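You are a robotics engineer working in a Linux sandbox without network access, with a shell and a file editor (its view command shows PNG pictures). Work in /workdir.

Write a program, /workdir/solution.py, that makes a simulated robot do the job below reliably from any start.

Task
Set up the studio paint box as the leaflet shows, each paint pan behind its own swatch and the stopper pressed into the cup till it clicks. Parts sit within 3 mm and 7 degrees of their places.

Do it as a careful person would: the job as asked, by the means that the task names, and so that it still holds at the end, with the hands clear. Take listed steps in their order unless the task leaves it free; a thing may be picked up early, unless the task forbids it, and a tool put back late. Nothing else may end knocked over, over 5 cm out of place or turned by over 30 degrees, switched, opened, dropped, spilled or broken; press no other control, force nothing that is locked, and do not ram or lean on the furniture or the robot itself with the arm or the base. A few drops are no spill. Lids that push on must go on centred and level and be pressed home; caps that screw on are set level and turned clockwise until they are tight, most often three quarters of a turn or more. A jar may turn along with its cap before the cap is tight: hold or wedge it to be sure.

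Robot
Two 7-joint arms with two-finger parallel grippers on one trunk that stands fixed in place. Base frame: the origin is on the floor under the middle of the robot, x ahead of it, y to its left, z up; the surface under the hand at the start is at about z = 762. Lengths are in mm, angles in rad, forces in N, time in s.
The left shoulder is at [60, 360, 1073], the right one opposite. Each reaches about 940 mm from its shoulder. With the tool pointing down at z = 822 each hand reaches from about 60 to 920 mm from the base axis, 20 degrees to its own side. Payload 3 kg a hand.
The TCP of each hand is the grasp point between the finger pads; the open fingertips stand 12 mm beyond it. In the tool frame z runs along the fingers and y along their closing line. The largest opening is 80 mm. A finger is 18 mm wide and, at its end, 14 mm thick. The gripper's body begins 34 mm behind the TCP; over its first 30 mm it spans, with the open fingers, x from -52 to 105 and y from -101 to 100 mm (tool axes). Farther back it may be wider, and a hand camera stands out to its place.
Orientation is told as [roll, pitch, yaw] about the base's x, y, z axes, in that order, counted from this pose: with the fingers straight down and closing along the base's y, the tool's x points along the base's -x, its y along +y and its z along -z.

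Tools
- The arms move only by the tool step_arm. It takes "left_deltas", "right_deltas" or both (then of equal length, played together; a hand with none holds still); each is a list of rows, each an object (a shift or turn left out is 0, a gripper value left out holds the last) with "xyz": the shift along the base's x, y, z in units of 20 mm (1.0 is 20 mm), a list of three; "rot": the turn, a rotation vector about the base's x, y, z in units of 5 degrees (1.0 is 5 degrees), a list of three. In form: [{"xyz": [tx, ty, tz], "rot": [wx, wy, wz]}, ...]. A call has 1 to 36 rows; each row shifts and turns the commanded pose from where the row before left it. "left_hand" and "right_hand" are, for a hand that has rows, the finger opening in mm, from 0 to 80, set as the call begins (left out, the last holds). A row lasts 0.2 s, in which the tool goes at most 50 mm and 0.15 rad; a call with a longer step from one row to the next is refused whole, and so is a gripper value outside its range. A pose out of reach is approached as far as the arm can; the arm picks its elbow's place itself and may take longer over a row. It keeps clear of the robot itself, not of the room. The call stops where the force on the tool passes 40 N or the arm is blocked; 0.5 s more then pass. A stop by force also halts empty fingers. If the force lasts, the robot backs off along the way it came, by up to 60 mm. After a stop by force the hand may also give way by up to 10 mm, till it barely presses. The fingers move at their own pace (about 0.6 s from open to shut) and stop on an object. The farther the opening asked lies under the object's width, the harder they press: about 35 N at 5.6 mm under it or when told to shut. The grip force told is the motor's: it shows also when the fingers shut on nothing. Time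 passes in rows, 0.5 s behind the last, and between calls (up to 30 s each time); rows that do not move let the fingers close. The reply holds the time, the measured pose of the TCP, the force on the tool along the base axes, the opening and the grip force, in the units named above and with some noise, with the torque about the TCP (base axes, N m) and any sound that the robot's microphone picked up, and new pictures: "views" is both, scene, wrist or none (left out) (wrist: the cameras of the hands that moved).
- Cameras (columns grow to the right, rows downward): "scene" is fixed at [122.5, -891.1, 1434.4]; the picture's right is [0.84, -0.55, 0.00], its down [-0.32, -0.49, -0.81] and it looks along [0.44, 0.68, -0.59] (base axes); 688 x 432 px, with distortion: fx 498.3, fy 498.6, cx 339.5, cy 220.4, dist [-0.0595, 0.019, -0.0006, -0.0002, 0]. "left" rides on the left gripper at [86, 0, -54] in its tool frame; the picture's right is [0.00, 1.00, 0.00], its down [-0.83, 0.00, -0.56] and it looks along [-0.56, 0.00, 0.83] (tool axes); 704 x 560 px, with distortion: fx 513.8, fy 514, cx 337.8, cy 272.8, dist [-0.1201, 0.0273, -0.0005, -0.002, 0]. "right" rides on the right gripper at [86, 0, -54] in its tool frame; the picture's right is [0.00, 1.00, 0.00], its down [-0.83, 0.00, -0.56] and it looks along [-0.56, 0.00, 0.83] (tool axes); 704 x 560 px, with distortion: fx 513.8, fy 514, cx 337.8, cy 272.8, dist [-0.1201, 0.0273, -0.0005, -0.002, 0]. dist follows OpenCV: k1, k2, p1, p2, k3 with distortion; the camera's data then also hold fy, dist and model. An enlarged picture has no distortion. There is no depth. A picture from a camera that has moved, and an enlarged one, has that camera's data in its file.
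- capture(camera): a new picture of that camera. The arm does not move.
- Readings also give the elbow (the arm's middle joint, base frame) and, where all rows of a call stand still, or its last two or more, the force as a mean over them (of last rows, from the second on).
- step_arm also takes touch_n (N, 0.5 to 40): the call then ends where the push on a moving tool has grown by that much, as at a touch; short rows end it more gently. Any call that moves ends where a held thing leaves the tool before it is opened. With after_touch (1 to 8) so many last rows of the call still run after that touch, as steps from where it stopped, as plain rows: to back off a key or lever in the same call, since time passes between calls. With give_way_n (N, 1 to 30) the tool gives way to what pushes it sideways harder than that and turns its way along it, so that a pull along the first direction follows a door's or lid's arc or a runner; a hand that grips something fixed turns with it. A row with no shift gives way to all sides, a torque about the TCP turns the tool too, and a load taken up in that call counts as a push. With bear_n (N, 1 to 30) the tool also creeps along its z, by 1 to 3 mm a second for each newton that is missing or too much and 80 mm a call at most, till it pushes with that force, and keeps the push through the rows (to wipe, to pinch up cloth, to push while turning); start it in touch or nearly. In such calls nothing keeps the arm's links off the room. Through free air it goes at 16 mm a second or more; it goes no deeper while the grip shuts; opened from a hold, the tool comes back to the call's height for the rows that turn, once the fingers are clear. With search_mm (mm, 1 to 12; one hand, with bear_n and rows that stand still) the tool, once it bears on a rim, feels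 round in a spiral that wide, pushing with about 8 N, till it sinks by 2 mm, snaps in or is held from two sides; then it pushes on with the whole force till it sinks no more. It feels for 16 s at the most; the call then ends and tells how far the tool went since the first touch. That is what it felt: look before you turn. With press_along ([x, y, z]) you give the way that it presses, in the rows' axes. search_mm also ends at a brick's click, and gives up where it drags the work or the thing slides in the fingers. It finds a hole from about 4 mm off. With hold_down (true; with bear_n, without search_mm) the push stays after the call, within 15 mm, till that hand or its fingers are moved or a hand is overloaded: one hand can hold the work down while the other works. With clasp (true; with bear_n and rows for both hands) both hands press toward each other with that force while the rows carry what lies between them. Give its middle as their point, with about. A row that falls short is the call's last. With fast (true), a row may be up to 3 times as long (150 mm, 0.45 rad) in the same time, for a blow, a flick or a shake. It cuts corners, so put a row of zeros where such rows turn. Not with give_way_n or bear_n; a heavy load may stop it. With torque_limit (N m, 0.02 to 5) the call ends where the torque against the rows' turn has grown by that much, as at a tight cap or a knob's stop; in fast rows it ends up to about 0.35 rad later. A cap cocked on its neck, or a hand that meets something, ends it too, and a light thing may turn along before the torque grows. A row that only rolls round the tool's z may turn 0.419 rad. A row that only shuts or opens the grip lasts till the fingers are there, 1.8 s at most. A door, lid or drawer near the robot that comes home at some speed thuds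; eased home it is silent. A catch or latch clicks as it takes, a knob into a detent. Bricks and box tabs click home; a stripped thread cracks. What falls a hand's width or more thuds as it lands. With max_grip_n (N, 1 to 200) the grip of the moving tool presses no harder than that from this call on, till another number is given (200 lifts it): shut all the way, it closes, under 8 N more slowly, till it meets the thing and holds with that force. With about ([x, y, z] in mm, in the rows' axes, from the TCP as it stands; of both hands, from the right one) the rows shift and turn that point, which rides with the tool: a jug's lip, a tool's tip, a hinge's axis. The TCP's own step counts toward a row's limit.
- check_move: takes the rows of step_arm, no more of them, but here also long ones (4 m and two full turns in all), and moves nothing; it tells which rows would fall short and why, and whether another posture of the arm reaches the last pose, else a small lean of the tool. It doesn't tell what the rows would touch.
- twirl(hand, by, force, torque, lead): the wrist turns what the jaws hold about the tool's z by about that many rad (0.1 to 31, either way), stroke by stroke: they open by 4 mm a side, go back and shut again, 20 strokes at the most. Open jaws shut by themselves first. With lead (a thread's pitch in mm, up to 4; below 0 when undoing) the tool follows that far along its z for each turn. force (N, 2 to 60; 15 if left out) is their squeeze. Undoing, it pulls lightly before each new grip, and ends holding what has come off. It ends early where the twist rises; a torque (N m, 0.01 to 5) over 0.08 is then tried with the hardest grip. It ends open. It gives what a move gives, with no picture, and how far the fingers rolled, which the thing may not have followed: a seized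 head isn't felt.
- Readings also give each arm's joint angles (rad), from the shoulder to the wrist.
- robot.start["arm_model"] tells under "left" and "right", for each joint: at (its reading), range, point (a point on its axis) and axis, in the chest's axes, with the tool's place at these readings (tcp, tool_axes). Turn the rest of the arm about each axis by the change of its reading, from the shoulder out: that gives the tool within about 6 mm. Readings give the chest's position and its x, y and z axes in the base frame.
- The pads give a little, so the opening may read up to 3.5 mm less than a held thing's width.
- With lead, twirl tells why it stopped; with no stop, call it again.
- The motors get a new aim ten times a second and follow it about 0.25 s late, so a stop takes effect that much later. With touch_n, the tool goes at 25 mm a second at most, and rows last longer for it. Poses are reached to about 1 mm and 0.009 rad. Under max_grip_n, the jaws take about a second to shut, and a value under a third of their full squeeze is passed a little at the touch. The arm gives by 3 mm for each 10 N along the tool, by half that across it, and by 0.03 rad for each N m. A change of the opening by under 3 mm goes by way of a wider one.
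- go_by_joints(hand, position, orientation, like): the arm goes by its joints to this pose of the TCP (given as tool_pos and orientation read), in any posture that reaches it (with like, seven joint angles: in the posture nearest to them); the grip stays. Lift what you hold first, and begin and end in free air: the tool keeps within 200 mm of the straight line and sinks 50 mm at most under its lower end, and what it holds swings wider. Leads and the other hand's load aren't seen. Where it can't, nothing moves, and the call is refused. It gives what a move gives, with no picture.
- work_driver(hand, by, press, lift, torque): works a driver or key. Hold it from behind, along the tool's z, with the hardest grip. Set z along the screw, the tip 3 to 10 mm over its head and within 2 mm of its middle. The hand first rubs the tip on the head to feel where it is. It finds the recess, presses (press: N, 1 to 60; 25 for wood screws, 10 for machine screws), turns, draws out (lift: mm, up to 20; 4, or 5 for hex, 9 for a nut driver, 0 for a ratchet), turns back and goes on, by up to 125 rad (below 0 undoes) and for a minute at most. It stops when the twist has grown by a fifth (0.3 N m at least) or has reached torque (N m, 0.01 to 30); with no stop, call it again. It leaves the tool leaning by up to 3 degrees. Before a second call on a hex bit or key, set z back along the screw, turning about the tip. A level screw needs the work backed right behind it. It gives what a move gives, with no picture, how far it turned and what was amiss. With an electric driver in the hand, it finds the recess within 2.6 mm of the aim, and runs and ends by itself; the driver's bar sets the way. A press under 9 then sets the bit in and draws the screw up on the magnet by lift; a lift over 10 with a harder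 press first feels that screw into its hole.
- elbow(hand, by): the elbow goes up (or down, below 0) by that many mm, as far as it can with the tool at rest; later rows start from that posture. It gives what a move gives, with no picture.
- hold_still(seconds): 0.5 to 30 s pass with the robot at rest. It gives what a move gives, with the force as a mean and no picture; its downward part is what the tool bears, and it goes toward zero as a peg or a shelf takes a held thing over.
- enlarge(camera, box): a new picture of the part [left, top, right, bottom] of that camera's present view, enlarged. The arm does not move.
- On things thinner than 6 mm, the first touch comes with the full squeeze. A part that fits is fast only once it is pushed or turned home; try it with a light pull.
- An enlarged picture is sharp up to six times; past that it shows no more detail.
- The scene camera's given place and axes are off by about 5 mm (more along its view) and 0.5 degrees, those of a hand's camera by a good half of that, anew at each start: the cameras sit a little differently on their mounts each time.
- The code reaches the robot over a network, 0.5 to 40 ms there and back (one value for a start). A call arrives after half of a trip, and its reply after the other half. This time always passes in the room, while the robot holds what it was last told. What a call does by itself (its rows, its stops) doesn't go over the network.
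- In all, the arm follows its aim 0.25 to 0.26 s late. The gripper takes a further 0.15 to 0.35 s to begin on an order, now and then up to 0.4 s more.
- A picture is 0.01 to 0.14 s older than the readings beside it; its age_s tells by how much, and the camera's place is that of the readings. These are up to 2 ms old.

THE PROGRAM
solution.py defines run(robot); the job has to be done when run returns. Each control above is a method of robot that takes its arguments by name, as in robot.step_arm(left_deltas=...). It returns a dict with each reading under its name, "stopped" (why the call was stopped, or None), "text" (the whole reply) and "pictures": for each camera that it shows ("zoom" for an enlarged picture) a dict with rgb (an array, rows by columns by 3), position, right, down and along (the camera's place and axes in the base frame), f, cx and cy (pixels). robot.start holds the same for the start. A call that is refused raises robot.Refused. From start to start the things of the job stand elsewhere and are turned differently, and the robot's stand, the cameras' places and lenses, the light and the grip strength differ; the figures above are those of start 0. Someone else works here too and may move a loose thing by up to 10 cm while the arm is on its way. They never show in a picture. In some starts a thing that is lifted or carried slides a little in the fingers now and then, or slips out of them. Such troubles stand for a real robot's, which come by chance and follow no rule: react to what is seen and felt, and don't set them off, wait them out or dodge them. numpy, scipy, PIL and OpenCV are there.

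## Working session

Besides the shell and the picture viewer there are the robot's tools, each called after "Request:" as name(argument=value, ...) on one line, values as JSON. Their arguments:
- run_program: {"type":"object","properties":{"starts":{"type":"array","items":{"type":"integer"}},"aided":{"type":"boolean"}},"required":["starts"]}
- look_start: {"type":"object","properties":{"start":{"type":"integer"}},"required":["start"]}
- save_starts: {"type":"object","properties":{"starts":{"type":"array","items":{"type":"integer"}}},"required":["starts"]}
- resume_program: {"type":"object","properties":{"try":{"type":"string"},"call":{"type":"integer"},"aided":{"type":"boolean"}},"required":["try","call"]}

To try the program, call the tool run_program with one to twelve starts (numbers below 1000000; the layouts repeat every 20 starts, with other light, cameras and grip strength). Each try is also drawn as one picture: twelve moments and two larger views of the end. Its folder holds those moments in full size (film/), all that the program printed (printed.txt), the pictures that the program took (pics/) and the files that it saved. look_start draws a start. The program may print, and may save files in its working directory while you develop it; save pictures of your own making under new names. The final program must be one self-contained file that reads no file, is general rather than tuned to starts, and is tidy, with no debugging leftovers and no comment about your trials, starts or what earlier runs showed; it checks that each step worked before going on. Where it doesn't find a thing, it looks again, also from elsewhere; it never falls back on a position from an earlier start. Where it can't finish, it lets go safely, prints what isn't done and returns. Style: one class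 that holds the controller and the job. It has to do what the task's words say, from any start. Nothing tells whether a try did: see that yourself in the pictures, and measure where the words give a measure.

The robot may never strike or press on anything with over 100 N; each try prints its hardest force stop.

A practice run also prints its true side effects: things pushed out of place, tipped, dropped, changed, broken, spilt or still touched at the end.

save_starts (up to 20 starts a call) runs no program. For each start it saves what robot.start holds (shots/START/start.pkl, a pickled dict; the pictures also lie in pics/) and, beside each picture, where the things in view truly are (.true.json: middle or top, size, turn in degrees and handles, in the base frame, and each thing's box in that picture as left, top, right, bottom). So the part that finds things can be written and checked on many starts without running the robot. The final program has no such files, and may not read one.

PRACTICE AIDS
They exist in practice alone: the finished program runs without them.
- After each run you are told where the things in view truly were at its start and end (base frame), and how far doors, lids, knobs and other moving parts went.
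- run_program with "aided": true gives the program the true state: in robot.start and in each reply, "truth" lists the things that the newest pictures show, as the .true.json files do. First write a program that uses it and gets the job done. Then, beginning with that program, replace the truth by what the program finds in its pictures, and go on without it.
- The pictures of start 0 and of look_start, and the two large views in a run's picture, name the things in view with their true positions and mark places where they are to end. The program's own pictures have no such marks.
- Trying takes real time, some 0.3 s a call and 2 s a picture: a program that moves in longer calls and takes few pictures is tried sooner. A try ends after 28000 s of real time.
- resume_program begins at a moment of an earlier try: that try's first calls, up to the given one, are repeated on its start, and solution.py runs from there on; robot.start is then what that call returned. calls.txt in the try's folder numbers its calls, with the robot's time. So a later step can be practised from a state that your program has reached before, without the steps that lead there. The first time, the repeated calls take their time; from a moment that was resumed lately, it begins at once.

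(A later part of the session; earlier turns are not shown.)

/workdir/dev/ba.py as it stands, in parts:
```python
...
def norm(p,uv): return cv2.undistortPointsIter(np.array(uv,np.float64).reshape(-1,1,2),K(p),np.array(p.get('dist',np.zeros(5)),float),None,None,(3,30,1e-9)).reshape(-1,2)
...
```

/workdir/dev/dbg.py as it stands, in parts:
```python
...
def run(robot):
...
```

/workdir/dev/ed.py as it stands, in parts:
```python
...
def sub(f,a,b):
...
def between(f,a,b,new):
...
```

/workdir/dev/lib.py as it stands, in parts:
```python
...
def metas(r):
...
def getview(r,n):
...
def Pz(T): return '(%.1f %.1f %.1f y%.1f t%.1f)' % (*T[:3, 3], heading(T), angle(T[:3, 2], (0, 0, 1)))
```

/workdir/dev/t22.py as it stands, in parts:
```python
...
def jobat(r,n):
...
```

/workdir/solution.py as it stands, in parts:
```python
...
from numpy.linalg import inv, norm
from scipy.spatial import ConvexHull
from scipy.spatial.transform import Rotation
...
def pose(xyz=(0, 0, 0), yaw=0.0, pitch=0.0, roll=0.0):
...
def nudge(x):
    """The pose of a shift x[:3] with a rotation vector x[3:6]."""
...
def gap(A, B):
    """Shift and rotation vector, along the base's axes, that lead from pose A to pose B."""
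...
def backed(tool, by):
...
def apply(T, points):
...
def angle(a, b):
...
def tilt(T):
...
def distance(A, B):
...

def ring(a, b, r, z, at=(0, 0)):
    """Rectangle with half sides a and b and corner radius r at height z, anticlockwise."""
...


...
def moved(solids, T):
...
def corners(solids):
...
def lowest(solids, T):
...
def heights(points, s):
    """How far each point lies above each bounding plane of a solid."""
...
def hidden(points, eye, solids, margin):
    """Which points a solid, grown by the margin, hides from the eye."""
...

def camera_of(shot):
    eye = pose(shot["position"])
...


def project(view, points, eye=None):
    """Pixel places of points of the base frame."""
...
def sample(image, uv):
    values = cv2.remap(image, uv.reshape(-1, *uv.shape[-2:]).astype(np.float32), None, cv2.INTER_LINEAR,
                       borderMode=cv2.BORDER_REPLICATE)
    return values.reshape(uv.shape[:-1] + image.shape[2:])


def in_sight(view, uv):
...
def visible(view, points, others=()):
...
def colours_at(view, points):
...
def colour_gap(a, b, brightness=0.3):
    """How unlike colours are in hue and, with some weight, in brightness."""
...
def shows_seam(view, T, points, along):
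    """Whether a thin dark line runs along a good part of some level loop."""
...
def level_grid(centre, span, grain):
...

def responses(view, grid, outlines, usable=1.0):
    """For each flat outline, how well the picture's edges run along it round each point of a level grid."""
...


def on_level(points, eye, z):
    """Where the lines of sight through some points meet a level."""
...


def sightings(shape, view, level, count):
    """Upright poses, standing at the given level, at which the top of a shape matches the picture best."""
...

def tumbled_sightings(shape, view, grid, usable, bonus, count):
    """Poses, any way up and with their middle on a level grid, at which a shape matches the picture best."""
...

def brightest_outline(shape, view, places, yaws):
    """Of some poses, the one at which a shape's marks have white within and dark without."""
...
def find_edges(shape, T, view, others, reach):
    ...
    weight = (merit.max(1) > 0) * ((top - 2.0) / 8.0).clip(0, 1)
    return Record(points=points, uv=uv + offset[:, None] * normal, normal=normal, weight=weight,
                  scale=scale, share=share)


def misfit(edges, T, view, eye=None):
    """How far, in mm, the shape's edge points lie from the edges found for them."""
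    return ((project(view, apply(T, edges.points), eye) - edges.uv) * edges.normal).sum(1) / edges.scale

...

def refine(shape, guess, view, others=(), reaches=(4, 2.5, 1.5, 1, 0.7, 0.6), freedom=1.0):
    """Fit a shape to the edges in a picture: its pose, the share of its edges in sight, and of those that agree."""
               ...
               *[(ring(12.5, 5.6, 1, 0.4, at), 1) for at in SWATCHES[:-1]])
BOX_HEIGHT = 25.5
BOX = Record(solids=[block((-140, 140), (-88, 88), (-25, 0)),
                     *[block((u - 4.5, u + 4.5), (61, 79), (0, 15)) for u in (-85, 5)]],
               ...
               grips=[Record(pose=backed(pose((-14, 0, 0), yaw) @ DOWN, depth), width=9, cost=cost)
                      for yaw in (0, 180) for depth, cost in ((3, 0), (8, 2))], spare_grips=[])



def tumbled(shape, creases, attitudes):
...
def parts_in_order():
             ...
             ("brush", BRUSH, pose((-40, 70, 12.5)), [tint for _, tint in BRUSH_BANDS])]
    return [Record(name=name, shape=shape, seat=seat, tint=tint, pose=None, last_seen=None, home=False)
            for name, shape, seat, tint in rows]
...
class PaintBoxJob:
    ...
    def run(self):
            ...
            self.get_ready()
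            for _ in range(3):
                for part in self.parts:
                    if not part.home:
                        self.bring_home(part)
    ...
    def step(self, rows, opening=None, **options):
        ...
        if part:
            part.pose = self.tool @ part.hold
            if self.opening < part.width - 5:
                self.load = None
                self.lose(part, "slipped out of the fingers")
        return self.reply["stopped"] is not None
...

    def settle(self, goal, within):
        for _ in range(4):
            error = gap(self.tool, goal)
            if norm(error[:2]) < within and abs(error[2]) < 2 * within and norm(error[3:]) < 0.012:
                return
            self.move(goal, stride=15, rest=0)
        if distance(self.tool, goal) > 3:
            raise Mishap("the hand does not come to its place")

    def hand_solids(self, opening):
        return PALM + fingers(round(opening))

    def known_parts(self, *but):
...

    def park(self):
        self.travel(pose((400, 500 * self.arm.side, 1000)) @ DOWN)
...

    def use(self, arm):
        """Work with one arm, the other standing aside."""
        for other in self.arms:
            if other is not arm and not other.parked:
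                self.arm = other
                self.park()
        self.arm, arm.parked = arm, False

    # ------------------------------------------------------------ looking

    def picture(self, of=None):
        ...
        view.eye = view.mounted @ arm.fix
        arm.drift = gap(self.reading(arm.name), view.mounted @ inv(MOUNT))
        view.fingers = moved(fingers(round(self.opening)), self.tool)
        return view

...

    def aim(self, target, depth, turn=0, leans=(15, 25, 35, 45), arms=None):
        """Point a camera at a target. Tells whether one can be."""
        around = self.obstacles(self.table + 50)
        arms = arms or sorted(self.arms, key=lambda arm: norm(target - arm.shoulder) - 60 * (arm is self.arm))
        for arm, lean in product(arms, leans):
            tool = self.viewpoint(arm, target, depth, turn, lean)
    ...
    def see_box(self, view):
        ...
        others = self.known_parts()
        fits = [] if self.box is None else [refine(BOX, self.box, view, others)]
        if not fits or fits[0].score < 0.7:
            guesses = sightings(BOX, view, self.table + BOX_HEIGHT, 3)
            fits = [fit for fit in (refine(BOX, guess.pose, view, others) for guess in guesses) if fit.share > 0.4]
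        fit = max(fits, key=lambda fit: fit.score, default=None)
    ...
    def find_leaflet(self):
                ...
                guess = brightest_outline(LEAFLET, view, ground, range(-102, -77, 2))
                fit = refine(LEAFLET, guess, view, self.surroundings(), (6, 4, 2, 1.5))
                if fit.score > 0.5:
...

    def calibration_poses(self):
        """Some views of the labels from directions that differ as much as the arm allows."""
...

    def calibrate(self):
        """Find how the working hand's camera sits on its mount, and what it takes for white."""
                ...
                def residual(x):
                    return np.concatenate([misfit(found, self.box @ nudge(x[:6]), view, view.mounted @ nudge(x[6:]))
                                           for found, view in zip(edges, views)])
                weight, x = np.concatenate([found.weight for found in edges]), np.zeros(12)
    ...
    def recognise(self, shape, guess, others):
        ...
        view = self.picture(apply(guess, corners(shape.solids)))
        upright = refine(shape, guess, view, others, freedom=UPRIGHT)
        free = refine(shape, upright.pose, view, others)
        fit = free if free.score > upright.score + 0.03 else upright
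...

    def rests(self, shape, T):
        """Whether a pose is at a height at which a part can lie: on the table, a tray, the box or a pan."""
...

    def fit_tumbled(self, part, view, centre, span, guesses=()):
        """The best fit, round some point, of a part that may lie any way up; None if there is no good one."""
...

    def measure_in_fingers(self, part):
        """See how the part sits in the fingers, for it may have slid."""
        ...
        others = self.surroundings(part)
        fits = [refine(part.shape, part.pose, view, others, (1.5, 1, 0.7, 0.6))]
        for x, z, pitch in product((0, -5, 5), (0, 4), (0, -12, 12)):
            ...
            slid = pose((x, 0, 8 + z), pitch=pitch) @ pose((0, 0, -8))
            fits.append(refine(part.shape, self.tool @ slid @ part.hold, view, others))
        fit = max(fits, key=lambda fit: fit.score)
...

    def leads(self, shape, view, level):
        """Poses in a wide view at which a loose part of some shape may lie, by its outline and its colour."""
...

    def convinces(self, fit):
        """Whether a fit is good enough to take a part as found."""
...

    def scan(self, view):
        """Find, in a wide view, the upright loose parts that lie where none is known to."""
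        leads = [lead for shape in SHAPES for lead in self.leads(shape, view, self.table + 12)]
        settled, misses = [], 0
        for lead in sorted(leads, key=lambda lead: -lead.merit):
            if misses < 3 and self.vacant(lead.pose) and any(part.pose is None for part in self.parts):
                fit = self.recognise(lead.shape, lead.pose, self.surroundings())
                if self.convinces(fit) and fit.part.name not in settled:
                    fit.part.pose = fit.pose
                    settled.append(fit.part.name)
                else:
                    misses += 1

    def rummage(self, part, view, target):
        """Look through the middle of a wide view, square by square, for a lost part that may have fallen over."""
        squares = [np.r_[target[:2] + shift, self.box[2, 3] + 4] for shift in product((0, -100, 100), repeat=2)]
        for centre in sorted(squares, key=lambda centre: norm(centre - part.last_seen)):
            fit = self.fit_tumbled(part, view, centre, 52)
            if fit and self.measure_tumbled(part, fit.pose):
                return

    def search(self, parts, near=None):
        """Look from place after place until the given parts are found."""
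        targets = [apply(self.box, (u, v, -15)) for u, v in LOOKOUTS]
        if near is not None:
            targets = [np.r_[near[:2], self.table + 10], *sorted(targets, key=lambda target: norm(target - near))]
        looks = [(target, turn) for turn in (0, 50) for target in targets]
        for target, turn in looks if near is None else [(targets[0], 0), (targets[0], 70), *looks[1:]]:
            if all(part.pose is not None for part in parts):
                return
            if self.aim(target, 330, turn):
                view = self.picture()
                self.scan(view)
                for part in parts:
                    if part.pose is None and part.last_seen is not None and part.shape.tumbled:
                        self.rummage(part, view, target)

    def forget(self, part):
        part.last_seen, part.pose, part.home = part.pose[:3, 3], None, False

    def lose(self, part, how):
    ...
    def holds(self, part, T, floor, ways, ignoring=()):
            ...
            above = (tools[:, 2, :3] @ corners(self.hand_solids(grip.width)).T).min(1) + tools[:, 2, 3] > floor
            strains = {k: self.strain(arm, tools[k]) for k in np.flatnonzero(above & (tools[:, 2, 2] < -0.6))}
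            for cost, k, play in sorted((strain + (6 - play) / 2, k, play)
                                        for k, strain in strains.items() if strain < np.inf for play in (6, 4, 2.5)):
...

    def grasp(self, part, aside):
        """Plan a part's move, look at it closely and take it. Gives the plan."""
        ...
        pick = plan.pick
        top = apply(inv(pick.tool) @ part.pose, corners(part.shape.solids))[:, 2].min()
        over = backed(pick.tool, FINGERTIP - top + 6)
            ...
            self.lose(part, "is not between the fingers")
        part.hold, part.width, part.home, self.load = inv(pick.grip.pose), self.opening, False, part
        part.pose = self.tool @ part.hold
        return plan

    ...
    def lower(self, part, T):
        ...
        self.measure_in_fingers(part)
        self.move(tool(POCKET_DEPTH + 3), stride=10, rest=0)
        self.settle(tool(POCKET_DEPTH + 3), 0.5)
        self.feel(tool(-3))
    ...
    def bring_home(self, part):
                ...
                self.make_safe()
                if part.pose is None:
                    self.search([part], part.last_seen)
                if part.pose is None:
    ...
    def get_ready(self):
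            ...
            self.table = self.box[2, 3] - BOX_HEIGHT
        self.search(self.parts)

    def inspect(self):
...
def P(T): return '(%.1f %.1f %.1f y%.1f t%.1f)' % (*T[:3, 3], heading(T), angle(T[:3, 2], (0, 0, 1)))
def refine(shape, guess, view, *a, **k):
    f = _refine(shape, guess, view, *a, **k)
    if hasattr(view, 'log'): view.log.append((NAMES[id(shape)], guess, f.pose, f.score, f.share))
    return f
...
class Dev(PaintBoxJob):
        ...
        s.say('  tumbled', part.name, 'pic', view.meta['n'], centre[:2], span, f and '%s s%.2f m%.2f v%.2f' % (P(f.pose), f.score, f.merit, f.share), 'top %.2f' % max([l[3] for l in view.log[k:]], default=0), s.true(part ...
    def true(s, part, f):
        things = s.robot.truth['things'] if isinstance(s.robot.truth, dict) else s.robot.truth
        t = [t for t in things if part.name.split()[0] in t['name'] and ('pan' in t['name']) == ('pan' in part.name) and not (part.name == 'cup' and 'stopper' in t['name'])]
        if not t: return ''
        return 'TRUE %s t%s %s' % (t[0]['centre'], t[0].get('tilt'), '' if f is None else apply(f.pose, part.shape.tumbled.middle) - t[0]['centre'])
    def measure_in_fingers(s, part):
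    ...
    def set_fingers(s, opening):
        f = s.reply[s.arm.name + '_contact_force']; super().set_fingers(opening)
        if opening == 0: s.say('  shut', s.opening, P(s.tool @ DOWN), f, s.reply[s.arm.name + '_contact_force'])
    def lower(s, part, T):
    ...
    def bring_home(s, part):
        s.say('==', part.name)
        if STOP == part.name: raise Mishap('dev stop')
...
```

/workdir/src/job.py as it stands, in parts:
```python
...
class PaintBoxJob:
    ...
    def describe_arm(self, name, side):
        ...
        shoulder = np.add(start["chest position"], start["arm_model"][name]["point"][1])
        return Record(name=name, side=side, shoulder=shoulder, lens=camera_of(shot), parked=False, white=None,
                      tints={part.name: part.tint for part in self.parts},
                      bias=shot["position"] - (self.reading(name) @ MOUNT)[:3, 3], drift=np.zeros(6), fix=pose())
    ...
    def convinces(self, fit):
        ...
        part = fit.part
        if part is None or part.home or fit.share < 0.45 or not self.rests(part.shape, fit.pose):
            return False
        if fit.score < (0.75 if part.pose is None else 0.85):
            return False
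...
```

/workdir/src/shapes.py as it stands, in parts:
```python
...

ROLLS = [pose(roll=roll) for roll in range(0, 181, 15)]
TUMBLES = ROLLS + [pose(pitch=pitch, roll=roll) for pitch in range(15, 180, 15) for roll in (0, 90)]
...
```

```bash
cd /workdir; cat dev/ed.py; cat dev/build.sh; cp -r src dev/src_run009; cat > dev/e40.py <<'EOF'
from ed import *
# ---- vision: several views at once
between(V, 'def responses(', 'def on_level(', '''def responses(view, grid, outlines):
    """For each flat outline, how well the picture's edges run along it round each point of a level grid."""
    uv, grain = project(view, grid), grid[0, 1, 0] - grid[0, 0, 0]
    blur = 0.4 * grain * view.focal[0] / norm(grid.mean((0, 1)) - view.eye[:3, 3])
    plan = sample(cv2.GaussianBlur(view.rgb, (0, 0), blur), uv)
    slope = (cv2.Sobel(plan, -1, 1, 0) + 1j * cv2.Sobel(plan, -1, 0, 1)) / 8
    field = (slope ** 2).mean(2) / ((abs(slope) ** 2).mean(2) + 2.0 ** 2) * in_sight(view, uv)
    fields = [cv2.GaussianBlur(part.astype(np.float32), (0, 0), 0.6) for part in (field.real, field.imag)]
    for points, along in outlines:
        cells = np.rint(points[:, :2] / grain).astype(int)
        half = abs(cells).max()
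        kernel = np.zeros((2 * half + 1,) * 2, complex)
        np.add.at(kernel, tuple(cells.T[::-1] + half), np.exp(2j * np.arctan2(-along[:, 0], along[:, 1])) / len(cells))
        yield sum(cv2.filter2D(f, -1, k, borderType=cv2.BORDER_CONSTANT)
                  for f, k in zip(fields, (kernel.real, kernel.imag)))


''')
between(V, 'def tumbled_sightings(', 'def brightest_outline(', '''def tumbled_sightings(shape, views, lattice, bonus, count):
    """Poses, any way up and with their middle on a lattice, at which a shape matches some pictures best."""
    centre = lattice.mean((0, 1, 2))
    poses = [pose(centre, yaw) @ attitude @ inv(pose(shape.middle))
             for attitude, yaw in product(shape.attitudes, range(0, 360, 15))]

    def outline(T, view):
        points, along, _, _ = own_edges(shape, T, view)
        here, ahead = (on_level(apply(T, points + by * along), view.eye[:3, 3], centre[2]) for by in (0, 0.1))
        return here - centre, ahead - here

    def scores(view):
        cast = on_level(lattice, view.eye[:3, 3], centre[2])
        grid = level_grid(centre, abs(cast - centre).max() + 35, GRAIN)
        cells = ((cast - grid[0, 0])[..., :2] / GRAIN).astype(np.float32)
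        return (sample(score, cells) for score in responses(view, grid, (outline(T, view) for T in poses)))

    found = []
    for T, *each in zip(poses, *map(scores, views)):
        merit = sum(each) / len(each) + bonus
        found.append((merit.max(), pose(lattice.reshape(-1, 3)[merit.argmax()] - centre) @ T))
    return [T for _, T in sorted(found, key=lambda pair: -pair[0])[:count]]


''')
sub(V, '''def camera_of(shot):''', '''GRAIN = 1.5             # spacing of the lattice on which a tumbled part is looked for


def camera_of(shot):''')
sub(V, '''.reshape(-1, *uv.shape[-2:]).astype(np.float32), None, cv2.INTER_LINEAR,
                       borderMode''', '''.reshape(-1, *uv.shape[-2:]).astype(np.float32, copy=False), None, cv2.INTER_LINEAR,
                       borderMode''')
sub(V, '''normal=normal, weight=weight,
                  scale=scale, share=share)''', '''normal=normal, weight=weight,
                  view=view, scale=scale, share=share)''')
sub(V, '''def misfit(edges, T, view, eye=None):''', '''def misfit(edges, T, eye=None):''')
sub(V, '''((project(view, apply(T, edges.points), eye)''', '''((project(edges.view, apply(T, edges.points), eye)''')
s=open(V).read(); s=s[:s.index('def refine(')]+'''def refine(shape, guess, views, others=(), reaches=(4, 2.5, 1.5, 1, 0.7, 0.6), freedom=1.0):
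    """Fit a shape to the edges in some pictures: its pose, the share of its edges in sight, and of those that agree."""
    x, spread = np.zeros(6), np.multiply(shape.spread, freedom)
    for reach in reaches:
        found = list(filter(None, (find_edges(shape, guess @ nudge(x), view, others, reach) for view in views)))
        if not found:
            return Record(pose=guess, share=0.0, score=0.0)
        x = solve(lambda x: np.concatenate([misfit(edges, guess @ nudge(x)) for edges in found]),
                  np.concatenate([edges.weight for edges in found]), spread, reach / 3, x)
    T = guess @ nudge(x)
    agree = [(edges.weight > 0.1) & (abs(misfit(edges, T)) < max(0.35, 1.2 / edges.scale)) for edges in found]
    return Record(pose=T, share=sum(edges.share for edges in found) / len(views), score=np.concatenate(agree).mean())
'''; open(V,'w').write(s)

# ---- job
sub(J, 'refine(BOX, self.box, view, others)', 'refine(BOX, self.box, [view], others)')
sub(J, 'refine(BOX, guess.pose, view, others)', 'refine(BOX, guess.pose, [view], others)')
sub(J, 'refine(LEAFLET, guess, view,', 'refine(LEAFLET, guess, [view],')
sub(J, 'refine(shape, guess, view, others, freedom', 'refine(shape, guess, [view], others, freedom')
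sub(J, 'refine(shape, upright.pose, view, others)', 'refine(shape, upright.pose, [view], others)')
sub(J, 'refine(part.shape, part.pose, view, others', 'refine(part.shape, part.pose, [view], others')
sub(J, 'part.hold, view, others))', 'part.hold, [view], others))')
sub(J, '''                    return np.concatenate([misfit(found, self.box @ nudge(x[:6]), view, view.mounted @ nudge(x[6:]))
                                           for found, view in zip(edges, views)])''', '''                    return np.concatenate([misfit(found, self.box @ nudge(x[:6]), found.view.mounted @ nudge(x[6:]))
                                           for found in edges])''')
between(J, '    def calibration_poses(', '    def calibrate(', '''    def varied_views(self, arm, targets, settings, count):
        """Tool poses that look at some targets from directions that differ as much as an arm allows."""
        around = self.obstacles(self.table + 70)
        tools = [self.viewpoint(arm, target, *setting) for target, setting in product(targets, settings)]
        tools = [tool for tool in tools if tilt(tool @ DOWN) < 30 and self.can_stand(arm, tool, around)]
        chosen = tools[:1]
        while len(chosen) < min(count, len(tools)):
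            chosen.append(max(tools, key=lambda tool: min(
                norm(gap(tool, other) / (350, 350, 350, 1, 1, 1)) for other in chosen)))
        return sorted(chosen, key=lambda tool: -arm.side * self.coordinates(arm, tool)[1])

    def survey(self, target, depth, of=None):
        """Pictures of a target from three sides, enlarged on some points if they are given."""
        settings = list(product([depth], (30, 0, 60, -30, 90, -55, 115), (35, 45, 22)))
        for arm in self.nearest_arms(target):
            tools = self.varied_views(arm, [target], settings, 3)
            if len(tools) == 3:
                self.use(arm)
                views = []
                for tool in tools:
                    self.travel(tool, 80)
                    views.append(self.picture(of))
                return views
        return []

''')
sub(J, '''        for _ in range(3):
            views, edges = [], []
            for tool in self.calibration_poses():''', '''        settings = list(product((180, 270), (0, -50, 45, 90), (20, 38, 55), (0, -35, 35)))
        for _ in range(3):
            views, edges = [], []
            for tool in self.varied_views(self.arm, apply(self.box, [(-85, -45, 0), (0, -45, 0)]), settings, 7):''')
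sub(J, '''        arms = arms or sorted(self.arms, key=lambda arm: norm(target - arm.shoulder) - 60 * (arm is self.arm))
        for arm, lean in product(arms, leans):''', '''        for arm, lean in product(arms or self.nearest_arms(target), leans):''')
sub(J, '''    def aim(self, target''', '''    def nearest_arms(self, target):
        return sorted(self.arms, key=lambda arm: norm(target - arm.shoulder) - 60 * (arm is self.arm))

    def aim(self, target''')
between(J, '    def rests(', '    def measure_in_fingers(', '''    def over_box(self, points, margin=0):
        return (abs(apply(inv(self.box), points)[..., :2]) < np.add(BOX_HALF, margin)).all(-1)

    def rests(self, shape, T):
        """Whether a pose is at a height at which a part can lie: on the table, a tray, the box or a pan."""
        middle = apply(T, corners(shape.solids)).mean(0)
        least = BOX_HEIGHT - POCKET_DEPTH if self.over_box(middle, -15) else 0
        most = BOX_HEIGHT + 16 if self.over_box(middle, 25) else 30
        return least - 5 < lowest(shape.solids, T) - self.table < most

    def off_colour(self, part, T, view, others):
        """How far the colours within a part's outline are from those that it would show at some pose."""
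        inner = apply(T, part.shape.tumbled.inner)
        colours = colours_at(view, inner)
        gaps = self.unlikeness(part, colours)
        if part.shape is PAN:
            painted = hidden(inner, view.eye[:3, 3], moved(PAINT_LAYER, T), 0)
            gaps = np.where(painted, gaps, colour_gap(colours, self.arm.white))
        elif part.shape is WHITE_PAN and angle(T[:3, 2], view.eye[:3, 3] - T[:3, 3]) < 80:
            gaps += -0.15 if shows_seam(view, T, *PAN_SEAM) else 0.15
        return gaps[visible(view, inner, others)]

    def likelihood(self, part, views, lattice):
        """How well each point of a lattice does for a part's middle, by the room and by the colours there."""
        floor = self.table + 5 + (BOX_HEIGHT - POCKET_DEPTH) * self.over_box(lattice)
        taken = [heights(lattice, s).max(-1) < 4 for s in self.known_parts(part)
                 if norm(s.points.mean(0) - lattice.mean((0, 1, 2))) < 150]
        colours = np.array([colours_at(view, lattice) for view in views])
        unlike = self.unlikeness(part, colours)
        if part.shape is PAN:
            unlike = np.minimum(unlike, colour_gap(colours, self.arm.white))
        return -uniform_filter(unlike.clip(0, 0.6).mean(0), (1, 7, 7)) - np.any([lattice[..., 2] < floor, *taken], 0)

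    def fit_tumbled(self, part, views, centre, span, rise, guesses=()):
        """The best fit, round some point, of a part that may lie any way up; None if there is no good one."""
        shape, others = part.shape.tumbled, self.surroundings(part)
        lattice = np.array([level_grid(centre + (0, 0, z), span, GRAIN) for z in np.arange(-rise, rise + 1, 2.0)])
        bonus = self.likelihood(part, views, lattice)
        if bonus.max() > -0.3:
            guesses = [*guesses, *tumbled_sightings(shape, views, lattice, bonus, 24)]
        fits = [refine(shape, guess, views, others, (2.5, 1.5, 1, 0.7, 0.6)) for guess in guesses]
        fits = [fit for fit in fits if fit.share > 0.25 and self.rests(shape, fit.pose)]
        for fit in fits:
            fit.merit = fit.score - np.concatenate(
                [[0.5], *[self.off_colour(part, fit.pose, view, others) for view in views]]).mean()
        return max((fit for fit in fits if fit.merit > 0.35), key=lambda fit: fit.merit, default=None)

    def measure_tumbled(self, part, guess):
        """Look closely, from three sides, at a part that may lie any way up. Tells whether it is there."""
        middle = apply(guess, part.shape.tumbled.middle)
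        views = self.survey(middle, 220, apply(guess, corners(part.shape.solids)))
        fit = views and self.fit_tumbled(part, views, middle, 8, 8, [guess])
        if fit:
            part.pose = fit.pose
        return bool(fit)

    def measure(self, part, guess):
        """Look closely at where a part should stand. Tells whether it is there."""
        fit = self.recognise(part.shape, guess, self.surroundings(part))
        if fit.part is part:
            part.pose = fit.pose
        return fit.part is part

''')
between(J, '    def leads(', '    def convinces(', '''    def leads(self, shape, view, on_box):
        """Poses in a wide view at which a loose part of some shape may lie, by its outline and its colour."""
        parts, leads = [part for part in self.parts if part.shape is shape and not part.home], []
        level = self.table + (BOX_HEIGHT + 3 if on_box else 12) - lowest(shape.solids, pose())
        for guess in sightings(shape, view, level, 24) if parts else []:
            colours = colours_at(view, np.array([apply(guess.pose @ slide, shape.face) for slide in shape.slides]))
            unlike = np.min([self.unlikeness(part, colours).mean(-1) + 0.1 * (part.pose is not None)
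                             for part in parts], 0)
            leads.append(Record(shape=shape, pose=guess.pose @ shape.slides[unlike.argmin()],
                                merit=guess.score - unlike.min()))
        return [lead for lead in leads
                if lead.merit > 0.42 and self.over_box(lead.pose[:3, 3], 10 if on_box else -10) == on_box]

''')
between(J, '    def scan(', '    def forget(', '''    def scan(self, view):
        """Find, in a wide view, the upright loose parts that lie where none is known to."""
        lost = [part.shape for part in self.parts if part.pose is None and part.last_seen is not None]
        leads = [lead for shape in SHAPES for lead in self.leads(shape, view, False)]
        leads += [lead for shape in lost for lead in self.leads(shape, view, True)]
        settled, misses = [], 0
        for lead in sorted(leads, key=lambda lead: -lead.merit):
            if misses < 4 and self.vacant(lead.pose) and any(part.pose is None for part in self.parts):
                fit = self.recognise(lead.shape, lead.pose, self.surroundings())
                if self.convinces(fit) and fit.part.name not in settled:
                    fit.part.pose = fit.pose
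                    settled.append(fit.part.name)
                else:
                    misses += 1

    def search(self, parts, targets, turns=(0, 50)):
        """Look at place after place until the given parts are found standing."""
        for turn, target in product(turns, targets):
            if any(part.pose is None for part in parts) and self.aim(target, 330, turn):
                self.scan(self.picture())

    def rummage(self, part, target):
        """Look round a place, square by square, for a part that has fallen over."""
        views, fits = self.survey(target, 280), []
        for shift in product((0, -80, 80), repeat=2) if views else []:
            fits += filter(None, [self.fit_tumbled(part, views, target + (*shift, 0), 42, 22)])
            if fits and fits[-1].merit > 0.7:
                break
        any(self.measure_tumbled(part, fit.pose) for fit in sorted(fits, key=lambda fit: -fit.merit)[:2])

    def lookouts(self):
        return apply(self.box, [(u, v, -15) for u, v in LOOKOUTS])

    def find_again(self, part):
        """Look for a missing part round where it was last seen, and then everywhere."""
        for shift in () if part.last_seen is None else ((0, 0), (0, 170), (0, -170), (-150, 0), (150, 0)):
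            target = np.r_[part.last_seen[:2] + shift, self.box[2, 3] + 4]
            self.search([part], [target], (0, 70))
            if part.pose is None and part.shape.tumbled:
                self.rummage(part, target)
        self.search([part], self.lookouts())

''')
sub(J, '''            if part.pose is None:
                    self.search([part], part.last_seen)''', '''            if part.pose is None:
                    self.find_again(part)''')
sub(J, '        self.search(self.parts)\n', '        self.search(self.parts, self.lookouts())\n')
sub(S, '''BOX_HEIGHT = 25.5
''', '''BOX_HALF, BOX_HEIGHT = (140, 88), 25.5
''')
sub(G, '''from scipy.spatial import ConvexHull''', '''from scipy.ndimage import uniform_filter
from scipy.spatial import ConvexHull''')
sub(S, 'last_seen=None, home=False)', 'last_seen=None, home=False, tried=[])')
# ---- slips are felt late
sub(J, '''            part.pose = self.tool @ part.hold
            if self.opening < part.width - 5:
                self.load = None
''', '''            before, part.pose = part.pose, self.tool @ part.hold
            if self.opening < part.width - 5:       # a slip is felt late, so the part lies some way back
                back = gap(part.pose, before)[:3]
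                self.load, part.pose = None, pose(back * 65 / max(norm(back), 130)) @ part.pose
''')
between(J, '    def settle(', '    def hand_solids(', '''    def settle(self, goal, within):
        """Come exactly to a pose nearby."""
        for _ in range(5):
            error = gap(self.tool, goal)
            if norm(error[:2]) < within and abs(error[2]) < 2 * within and norm(error[3:]) < 0.012:
                return
            if self.feel(goal, 5):
                break
        if distance(self.tool, goal) > 3:
            raise Mishap("the hand does not come to its place")

''')
between(J, '    def park(', '    def use(', '''    def contorted(self):
        """Whether the working arm's elbow has wandered far round, which costs it reach."""
        return abs(self.reply[self.arm.name + "_joint angles"][2]) > 1.0

    def park(self):
        """Stand aside, in a posture like the one at the start."""
        name, place = self.arm.name, [400, 500 * self.arm.side, 1000]
        self.travel(pose(place) @ DOWN)
        if self.contorted() and not self.load:
            try:
                self.reply = self.robot.go_by_joints(hand=name, position=place, orientation=[0, 0, 0],
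                                                     like=list(self.robot.start[name + "_joint angles"]))
            except self.robot.Refused as refusal:
                print("The arm keeps its posture:", refusal)
        self.arm.parked = True

''')
sub(J, '''        """Work with one arm, the other standing aside."""
        for other in self.arms:
            if other is not arm and not other.parked:
                self.arm = other
                self.park()
        self.arm, arm.parked = arm, False''', '''        """Work with one arm, the other standing aside."""
        for other in self.arms:
            if other is not arm and not other.parked:
                self.arm = other
                self.park()
        self.arm = arm
        if self.contorted() and not self.load:
            self.park()
        arm.parked = False''')
between(J, '    def grasp(', '        top = apply(inv(pick.tool)', '''    def approach(self, pick):
        self.use(pick.arm)
        self.travel(backed(pick.tool, LOOK_BACK), 80 if self.opening < 70 else None)

    def grasp(self, part, aside):
        """Plan a part's move, look at it closely and take it. Gives the plan."""
        plan = self.plan(part, aside)
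        if plan and tilt(part.pose) < 10:       # one that lies askew has just been measured from three sides
            self.approach(plan.pick)
            if not self.measure(part, part.pose):
                self.lose(part, "is not where it was")
            plan = self.plan(part, aside)
        if plan is None:
            return None
        pick = plan.pick
        part.tried.append(pick.tool)
        self.approach(pick)
        if distance(self.tool, backed(pick.tool, LOOK_BACK)) > 10:
            raise Mishap(f"the arm does not reach the {part.name}")
        if distance(self.tool, self.arm.seen_from) > 30:
            self.picture()                      # for the hand's exact pose
''')
sub(J, '''        arm.drift = gap(self.reading(arm.name), view.mounted @ inv(MOUNT))
''', '''        arm.drift = gap(self.reading(arm.name), view.mounted @ inv(MOUNT))
        arm.seen_from = self.tool
''')
sub(J, '''            strains = {k: self.strain(arm, tools[k]) for k in np.flatnonzero(above & (tools[:, 2, 2] < -0.6))}
''', '''            strains = {k: self.strain(arm, tools[k]) + 3 * sum(alike(tools[k], tool) for tool in part.tried)
                       for k in np.flatnonzero(above & (tools[:, 2, 2] < -0.6))}
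''')
sub(G, '''def ring(a, b''', '''def alike(A, B):
    return (abs(A - B) < (0.2, 0.2, 0.2, 6)).all()


def ring(a, b''')
sub(J, '''inv(pick.grip.pose), self.opening, False, part
''', '''inv(pick.grip.pose), self.opening, False, part
        part.tried.clear()
''')
sub(J, '''        self.move(tool(POCKET_DEPTH + 3), stride=10, rest=0)
''', '')
sub(S, '''for depth, cost in ((3, 0), (8, 2))], spare_grips=[])

''', '''for depth, cost in ((3, 0), (8, 2))],
               spare_grips=[Record(pose=backed(pose((x, 0, 0), yaw) @ DOWN, 9.5), width=9, cost=4)
                            for yaw in (0, 180) for x in (-14, -30, 5)])
''')
# ---- dev wrapper
sub(D, '''def refine(shape, guess, view, *a, **k):
    f = _refine(shape, guess, view, *a, **k)
''', '''def refine(shape, guess, views, *a, **k):
    f = _refine(shape, guess, views, *a, **k); view = views[-1]
''')
between(D, '    def fit_tumbled(', '    def true(', '''    def fit_tumbled(s, part, views, centre, span, rise, *a):
        view = views[-1]; t = time.process_time()
        k = len(view.log); f = super().fit_tumbled(part, views, centre, span, rise, *a)
        view.meta['best'].append((part.name, [v.meta['n'] for v in views], centre, span, rise, a, f and f.pose, s.truth(part)))
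        s.say('  tumbled', part.name, 'pics', *[v.meta['n'] for v in views], centre[:2], span, f and '%s s%.2f m%.2f v%.2f' % (P(f.pose), f.score, f.merit, f.share), 'top %.2f' % max([l[3] for l in view.log[k:]], default=0), s.true(part, f), '%.0fs' % (time.process_time() - t)); return f
    def truth(s, part):
        things = s.robot.truth['things'] if isinstance(s.robot.truth, dict) else s.robot.truth
        t = [t for t in things if part.name.split()[0] in t['name'] and ('pan' in t['name']) == ('pan' in part.name) and not (part.name == 'cup' and 'stopper' in t['name'])]
        return t[0] if t else None
    def joints(s): return np.round(s.reply[s.arm.name + '_joint angles'], 2).tolist()
    def park(s):
        j = s.joints(); c = s.contorted(); super().park()
        if c: s.say('  UNWIND', s.arm.name, j, s.joints(), s.reply['stopped'], P(s.tool @ DOWN))
''')
between(D, '    def true(', '    def measure_in_fingers(', '''    def true(s, part, f):
        t = s.truth(part)
        if not t: return ''
        return 'TRUE %s t%s %s' % (t['centre'], t.get('tilt'), '' if f is None else apply(f.pose, part.shape.tumbled.middle) - t['centre'])
''')
sub(D, "s.say('==', part.name)", "s.say('==', part.name, s.arm.name, s.joints())")
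sub(D, "s.say('  shut', s.opening, P(s.tool @ DOWN), f, s.reply[s.arm.name + '_contact_force'])", "s.say('  shut', s.opening, P(s.tool @ DOWN), f[2], s.reply[s.arm.name + '_contact_force'][2], s.arm.name, s.joints())")
EOF
cd dev && python e40.py && cd .. && bash dev/build.sh final && python -c "import solution" && python -m pyflakes solution.py; awk 'length>120' solution.py
```

```text
V='/workdir/src/vis.py';S='/workdir/src/shapes.py';J='/workdir/src/job.py';G='/workdir/src/geo.py';D='/workdir/dev/dbg.py'
def sub(f,a,b):
    s=open(f).read(); assert s.count(a)==1,(f,s.count(a),a); open(f,'w').write(s.replace(a,b))
def between(f,a,b,new):
    s=open(f).read(); assert s.count(a)==1,(f,s.count(a),a); i=s.index(a); j=s.index(b,i+len(a)) if b else len(s); open(f,'w').write(s[:i]+new+s[j:])
#!/bin/bash
cd /workdir; cat src/geo.py src/vis.py src/shapes.py src/job.py > solution.py
if [ "$1" != final ]; then cat dev/dbg.py >> solution.py; echo "STOP = '$1'" >> solution.py; [ -n "$2" ] && cat $2 >> solution.py; fi
python3 -c "import solution"
python3.13: No module named pyflakes
```

```bash
cd /workdir; cat > dev/e41.py <<'EOF'
from ed import *
sub(J, "lens=camera_of(shot), parked=False, white=None,\n                      tints", "lens=camera_of(shot), parked=False, white=None,\n                      seen_from=self.reading(name), tints")
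sub(J, """        if plan and tilt(part.pose) < 10:       # one that lies askew has just been measured from three sides
""", """        if plan and not has_fallen(part.shape, part.pose):      # a fallen one has just been seen from three sides
""")
sub(J, """        if part is None or part.home or fit.share < 0.45 or not self.rests(part.shape, fit.pose):
            return False
""", """        if part is None or part.home or has_fallen(part.shape, fit.pose) or not self.rests(part.shape, fit.pose):
            return False
""")
sub(J, "        if fit.score < (0.75 if part.pose is None else 0.85):", "        if fit.share < 0.45 or fit.score < (0.75 if part.pose is None else 0.85):")
sub(S, """ROLLS = [pose""", """def has_fallen(shape, T):
    return shape.tumbled is not None and tilt(T) > 10


ROLLS = [pose""")
EOF
cd dev && python e41.py && cat > t30.py <<'EOF'
from t22 import *
def job2(r,n):
    m=metas(r)[n]; j=jobat(r,n); j.leaflet=m['leaflet']; j.table=m['table']; j.arm.tints=m['tints']; return j
if __name__=='__main__':
    for r,ns,name,true in (('9.6',(347,358,367),'green pan',(506,-169,794)),('9.14',(145,154,171),'red pan',(728,-36,770)),('9.14',(420,440),'green pan',(669,-117,790))):
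        views=[getview(r,n) for n in ns]; j=job2(r,ns[0]); p=[p for p in j.parts if p.name==name][0]; p.pose=None
        print([v.eye[:3,3] for v in views])
        t=time.time(); f=j.fit_tumbled(p,views,np.r_[true[0]+15,true[1]-20,j.box[2,3]+4],42,22)
        print(name,f and (Pz(f.pose),f.score,f.merit,apply(f.pose,p.shape.tumbled.middle)-true),time.time()-t)
EOF
python t30.py
```

```text
[array([ 441.49, -141.56, 1090.53]), array([ 412.23, -238.7 , 1088.32]), array([ 409.5 , -248.17, 1088.13])]
green pan ('(506.2 -168.6 802.2 y136.4 t178.6)', np.float64(0.9594202898550724), np.float64(0.895370629496591), array([ 0.37,  0.35, -0.42])) 19.847289562225342
[array([ 646.76, -148.93, 1092.07]), array([ 625.21, -181.23, 1095.89]), array([ 619.86, -177.97, 1092.06])]
red pan ('(727.3 -35.2 778.4 y12.8 t176.6)', np.float64(0.9173913043478261), np.float64(0.8654363408475766), array([-0.49,  0.33, -0.19])) 22.13352680206299Traceback (most recent call last):
  File "/workdir/dev/t30.py", line 6, in <module>
    views=[getview(r,n) for n in ns]; j=job2(r,ns[0]); p=[p for p in j.parts if p.name==name][0]; p.pose=None
                                        ~~~~^^^^^^^^^
  File "/workdir/dev/t30.py", line 3, in job2
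    m=metas(r)[n]; j=jobat(r,n); j.leaflet=m['leaflet']; j.table=m['table']; j.arm.tints=m['tints']; return j
                     ~~~~~^^^^^
  File "/workdir/dev/t22.py", line 8, in jobat
    p.pose=m['parts'][p.name]; p.home=p.pose is not None and distance(p.pose,j.box@p.seat)<3
           ~~~~~~~~~~^^^^^^^^
KeyError: 'red pan'
```

```bash
cd /workdir/dev; sed -i "s/p.pose=m\['parts'\]\[p.name\];/p.pose=m['parts'].get(p.name);/" t22.py; cat > t31.py <<'EOF'
from t30 import *
import cProfile,pstats
r,ns,name,true=('9.6',(347,358,367),'green pan',(506,-169,794))
views=[getview(r,n) for n in ns]; j=job2(r,ns[0]); p=[p for p in j.parts if p.name==name][0]; p.pose=None
cProfile.run("f=j.fit_tumbled(p,views,np.r_[true[0]+15,true[1]-20,j.box[2,3]+4],42,22)",'/tmp/prof')
pstats.Stats('/tmp/prof').sort_stats('cumtime').print_stats(22)
EOF
python t31.py | cut -c1-150 | tail -30; python -c "
import cv2,os; print(cv2.getNumThreads(), os.environ.get('OMP_NUM_THREADS'), os.environ.get('OPENBLAS_NUM_THREADS'))"
```

```text
         992064 function calls in 22.212 seconds

   Ordered by: cumulative time
   List reduced from 204 to 22 due to restriction <22>

   ncalls  tottime  percall  cumtime  percall filename:lineno(function)
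        1    0.000    0.000   22.237   22.237 {built-in method builtins.exec}
        1    0.000    0.000   22.237   22.237 <string>:1(<module>)
        1    0.002    0.002   22.237   22.237 <string>:977(fit_tumbled)
        1    0.179    0.179   16.175   16.175 <string>:275(tumbled_sightings)
     2523    0.358    0.000   13.046    0.005 <string>:239(responses)
     3384    0.383    0.000    8.834    0.003 {built-in method builtins.sum}
     7560    0.034    0.000    8.451    0.001 <string>:252(<genexpr>)
     5040    8.417    0.002    8.417    0.002 {filter2D}
       24    0.009    0.000    5.164    0.215 <string>:378(refine)
      480    0.010    0.000    4.120    0.009 <string>:382(<genexpr>)
      360    0.285    0.001    4.047    0.011 <string>:333(find_edges)
     3384    2.169    0.001    3.964    0.001 <string>:159(hidden)
     2523    0.020    0.000    3.846    0.002 <string>:290(<genexpr>)
     2520    0.068    0.000    3.826    0.002 <string>:281(outline)
     2880    0.394    0.000    3.753    0.001 <string>:314(own_edges)
      360    0.021    0.000    2.906    0.008 <string>:326(model_edges)
      432    0.010    0.000    2.683    0.006 <string>:207(visible)
     3678    0.086    0.000    2.470    0.001 <string>:197(sample)
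     3678    2.323    0.001    2.323    0.001 {remap}
    44759    1.395    0.000    1.395    0.000 {method 'reduce' of 'numpy.ufunc' objects}
    14191    1.115    0.000    1.115    0.000 <string>:141(heights)
      120    0.058    0.000    1.012    0.008 <string>:366(solve)


2 None None
```

```bash
cd /workdir; cat > dev/drop.py <<'EOF'
# practice only: lets parts go on the way, to exercise the recovery
ROUGH = 0.4
SHARE = {'white pan': 0.4, 'dish': 0.6, 'cup': 0.7, 'stopper': 0.7, 'brush': 0.9}
PANS = 0.22
Base = Dev
class Dev(Base):
    def __init__(s, robot):
        super().__init__(robot); s.rng = np.random.default_rng(int(abs(sum(robot.start['right_tool_pos']) * 1000) + time.time()) % 2**31); s.dropped = set(); s.rummaged = 0
    def check_box(s, part, turn):
        if part.name in s.dropped or s.rng.random() > SHARE.get(part.name, PANS):
            s.dropped.add(part.name); return super().check_box(part, turn)
        s.dropped.add(part.name)
        goal = s.aloft(part, s.box @ part.seat @ turn, 20)
        poses = [s.tool] + s.path([goal], 30)
        k = int(s.rng.integers(len(poses) // 2, len(poses))); rough = s.rng.random() < ROUGH and part.shape is not BRUSH
        here = poses[k]; d = (poses[min(k + 1, len(poses) - 1)][:3, 3] - here[:3, 3])
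        if part.shape is BRUSH: d[0] = 0
        if rough:
            tilted = raised(here, s.rng.uniform(10, 30)) @ pose(pitch=s.rng.uniform(30, 45))
            if s.strain(s.arm, tilted) < np.inf and apart(moved(s.hand_solids(80), tilted), s.obstacles(s.table, part), 10): here = tilted
            else: here = raised(here, 25)
        s.travel(here)
        s.load = None; s.say('DROP', part.name, 'rough' if rough else 'plain', P(part.pose), d)
        s.step([{'xyz': (d / 20).tolist()}] * 2, min(80, part.width + 25))
        part.pose = s.tool @ part.hold
        s.lose(part, 'was dropped')
    def rummage(s, part, target):
        s.rummaged += 1
        if s.rummaged > 2: raise Mishap('dev: not found')
        super().rummage(part, target)
    def find_again(s, part):
        s.rummaged = 0
        try: super().find_again(part)
        except Mishap as e:
            if 'dev' not in str(e): raise
EOF
cat >> dev/drop.py <<'EOF'
    def aim(s, *a, **k):
        return super().aim(*a, **k)
EOF
sed -i 's/^GRAIN = 1.5   /GRAIN = 2.0   /' src/vis.py; sed -i 's/np.arange(-rise, rise + 1, 2.0)/np.arange(-rise, rise + 1, GRAIN)/; s/(1, 7, 7)) - np.any/(1, 5, 5)) - np.any/' src/job.py; cd dev; python t30.py; cd ..; bash dev/build.sh none dev/drop.py; rm -f log.txt
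```

```text
[array([ 441.49, -141.56, 1090.53]), array([ 412.23, -238.7 , 1088.32]), array([ 409.5 , -248.17, 1088.13])]
green pan ('(506.2 -168.6 802.2 y136.4 t178.6)', np.float64(0.9579710144927536), np.float64(0.8939248306215035), array([ 0.37,  0.36, -0.42])) 18.421987056732178
[array([ 646.76, -148.93, 1092.07]), array([ 625.21, -181.23, 1095.89]), array([ 619.86, -177.97, 1092.06])]
red pan ('(727.3 -35.2 778.3 y12.8 t176.5)', np.float64(0.9173913043478261), np.float64(0.8654598593290566), array([-0.44,  0.38, -0.32])) 19.6469247341156
[array([ 591.29,  -95.19, 1094.48]), array([ 496.87, -133.6 , 1093.77])]
green pan ('(668.6 -113.6 800.3 y-1.3 t159.0)', np.float64(0.9718969555035128), np.float64(0.9055556902739854), array([-0.43,  0.31,  2.27])) 13.444261312484741
```

```bash
cd /workdir/dev; cat > e42.py <<'EOF'
from ed import *
between(V, '''    fields = [cv2.GaussianBlur(part''', 'def on_level(', '''    size = fft.next_fast_len(len(grid))
    spectrum = fft.fft2(gaussian_filter(field, 0.6).astype(np.complex64), (size, size))
    for points, along in outlines:
        cells = np.rint(points[:, :2] / grain).astype(int) % size
        kernel = np.zeros_like(spectrum)
        np.add.at(kernel, tuple(cells.T[::-1]), np.exp(2j * np.arctan2(-along[:, 0], along[:, 1])) / len(cells))
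        yield fft.ifft2(spectrum * fft.fft2(kernel).conj()).real[:len(grid), :len(grid)].copy()


''')
sub(G, 'from scipy.ndimage import uniform_filter', 'from scipy import fft\nfrom scipy.ndimage import gaussian_filter, uniform_filter')
EOF
python e42.py; python t31.py | cut -c1-150 | tail -26; python t30.py
```

```text
   ncalls  tottime  percall  cumtime  percall filename:lineno(function)
        1    0.000    0.000   16.536   16.536 {built-in method builtins.exec}
        1    0.000    0.000   16.536   16.536 <string>:1(<module>)
        1    0.003    0.003   16.536   16.536 <string>:977(fit_tumbled)
        1    0.114    0.114    9.436    9.436 <string>:275(tumbled_sightings)
     2523    0.578    0.000    7.134    0.003 <string>:240(responses)
       24    0.010    0.000    6.330    0.264 <string>:378(refine)
      480    0.012    0.000    4.990    0.010 <string>:382(<genexpr>)
      360    0.358    0.001    4.899    0.014 <string>:333(find_edges)
     3384    2.657    0.001    4.837    0.001 <string>:160(hidden)
     2523    0.021    0.000    4.490    0.002 <string>:290(<genexpr>)
     2520    0.076    0.000    4.469    0.002 <string>:281(outline)
     2880    0.448    0.000    4.352    0.002 <string>:314(own_edges)
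      360    0.024    0.000    3.525    0.010 <string>:326(model_edges)
      432    0.013    0.000    3.313    0.008 <string>:208(visible)
     3678    0.064    0.000    1.821    0.000 <string>:198(sample)
     3678    1.700    0.000    1.700    0.000 {remap}
    42245    1.447    0.000    1.447    0.000 {method 'reduce' of 'numpy.ufunc' objects}
      120    0.071    0.001    1.302    0.011 <string>:366(solve)
    14191    1.183    0.000    1.183    0.000 <string>:142(heights)


[array([ 441.49, -141.56, 1090.53]), array([ 412.23, -238.7 , 1088.32]), array([ 409.5 , -248.17, 1088.13])]
green pan ('(506.2 -168.6 802.2 y136.4 t178.6)', np.float64(0.9579710144927536), np.float64(0.8939248306215035), array([ 0.37,  0.36, -0.42])) 13.314223527908325
[array([ 646.76, -148.93, 1092.07]), array([ 625.21, -181.23, 1095.89]), array([ 619.86, -177.97, 1092.06])]
red pan ('(727.3 -35.2 778.3 y12.8 t176.5)', np.float64(0.9173913043478261), np.float64(0.8654598593290566), array([-0.44,  0.38, -0.32])) 13.923194885253906
[array([ 591.29,  -95.19, 1094.48]), array([ 496.87, -133.6 , 1093.77])]
green pan ('(668.6 -113.6 800.3 y-1.3 t159.0)', np.float64(0.9718969555035128), np.float64(0.9055556902739854), array([-0.43,  0.31,  2.27])) 8.93650484085083
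```

```bash
cd /workdir/dev; cat > e43.py <<'EOF'
from ed import *
between(G, '''    hid = np.zeros(len(points), bool)''', '''    return hid''', '''    hid = np.zeros(len(points), bool)
    middle = points.mean(0) if len(points) else eye
    radius = norm(points - middle, axis=1).max(initial=0)
    for s in solids:
        if (np.minimum(heights(middle, s) - radius, heights(eye, s)) > margin).any():
            continue
        height = heights(points, s) - margin
        rate = (eye - points) @ s.planes[:, :3].T + 1e-9
        t = -height / rate
        hid |= np.where(rate < 0, t, 0).max(1).clip(0) < np.where(rate > 0, t, 1).min(1)
''')
EOF
python e43.py; python t30.py; cd ..; bash dev/build.sh none dev/drop.py; rm -f log.txt
```

```text
[array([ 441.49, -141.56, 1090.53]), array([ 412.23, -238.7 , 1088.32]), array([ 409.5 , -248.17, 1088.13])]
green pan ('(506.2 -168.6 802.2 y136.4 t178.6)', np.float64(0.9579710144927536), np.float64(0.8939248306215035), array([ 0.37,  0.36, -0.42])) 10.670654296875
[array([ 646.76, -148.93, 1092.07]), array([ 625.21, -181.23, 1095.89]), array([ 619.86, -177.97, 1092.06])]
red pan ('(727.3 -35.2 778.3 y12.8 t176.5)', np.float64(0.9173913043478261), np.float64(0.8654598593290566), array([-0.44,  0.38, -0.32])) 11.732651233673096
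[array([ 591.29,  -95.19, 1094.48]), array([ 496.87, -133.6 , 1093.77])]
green pan ('(668.6 -113.6 800.3 y-1.3 t159.0)', np.float64(0.9718969555035128), np.float64(0.9055556902739854), array([-0.43,  0.31,  2.27])) 7.749043226242065
```

```bash
cd /workdir; ls runs | tail -4; grep -c "def survey\|def contorted\|def find_again" solution.py; tail -3 solution.py; grep -n "radius" src/geo.py | head
```

```text
009_start3
009_start6
009_start8
009_start9
4
            if 'dev' not in str(e): raise
    def aim(s, *a, **k):
        return super().aim(*a, **k)
82:    """Rectangle with half sides a and b and corner radius r at height z, anticlockwise."""
164:    radius = norm(points - middle, axis=1).max(initial=0)
166:        if (np.minimum(heights(middle, s) - radius, heights(eye, s)) > margin).any():
```

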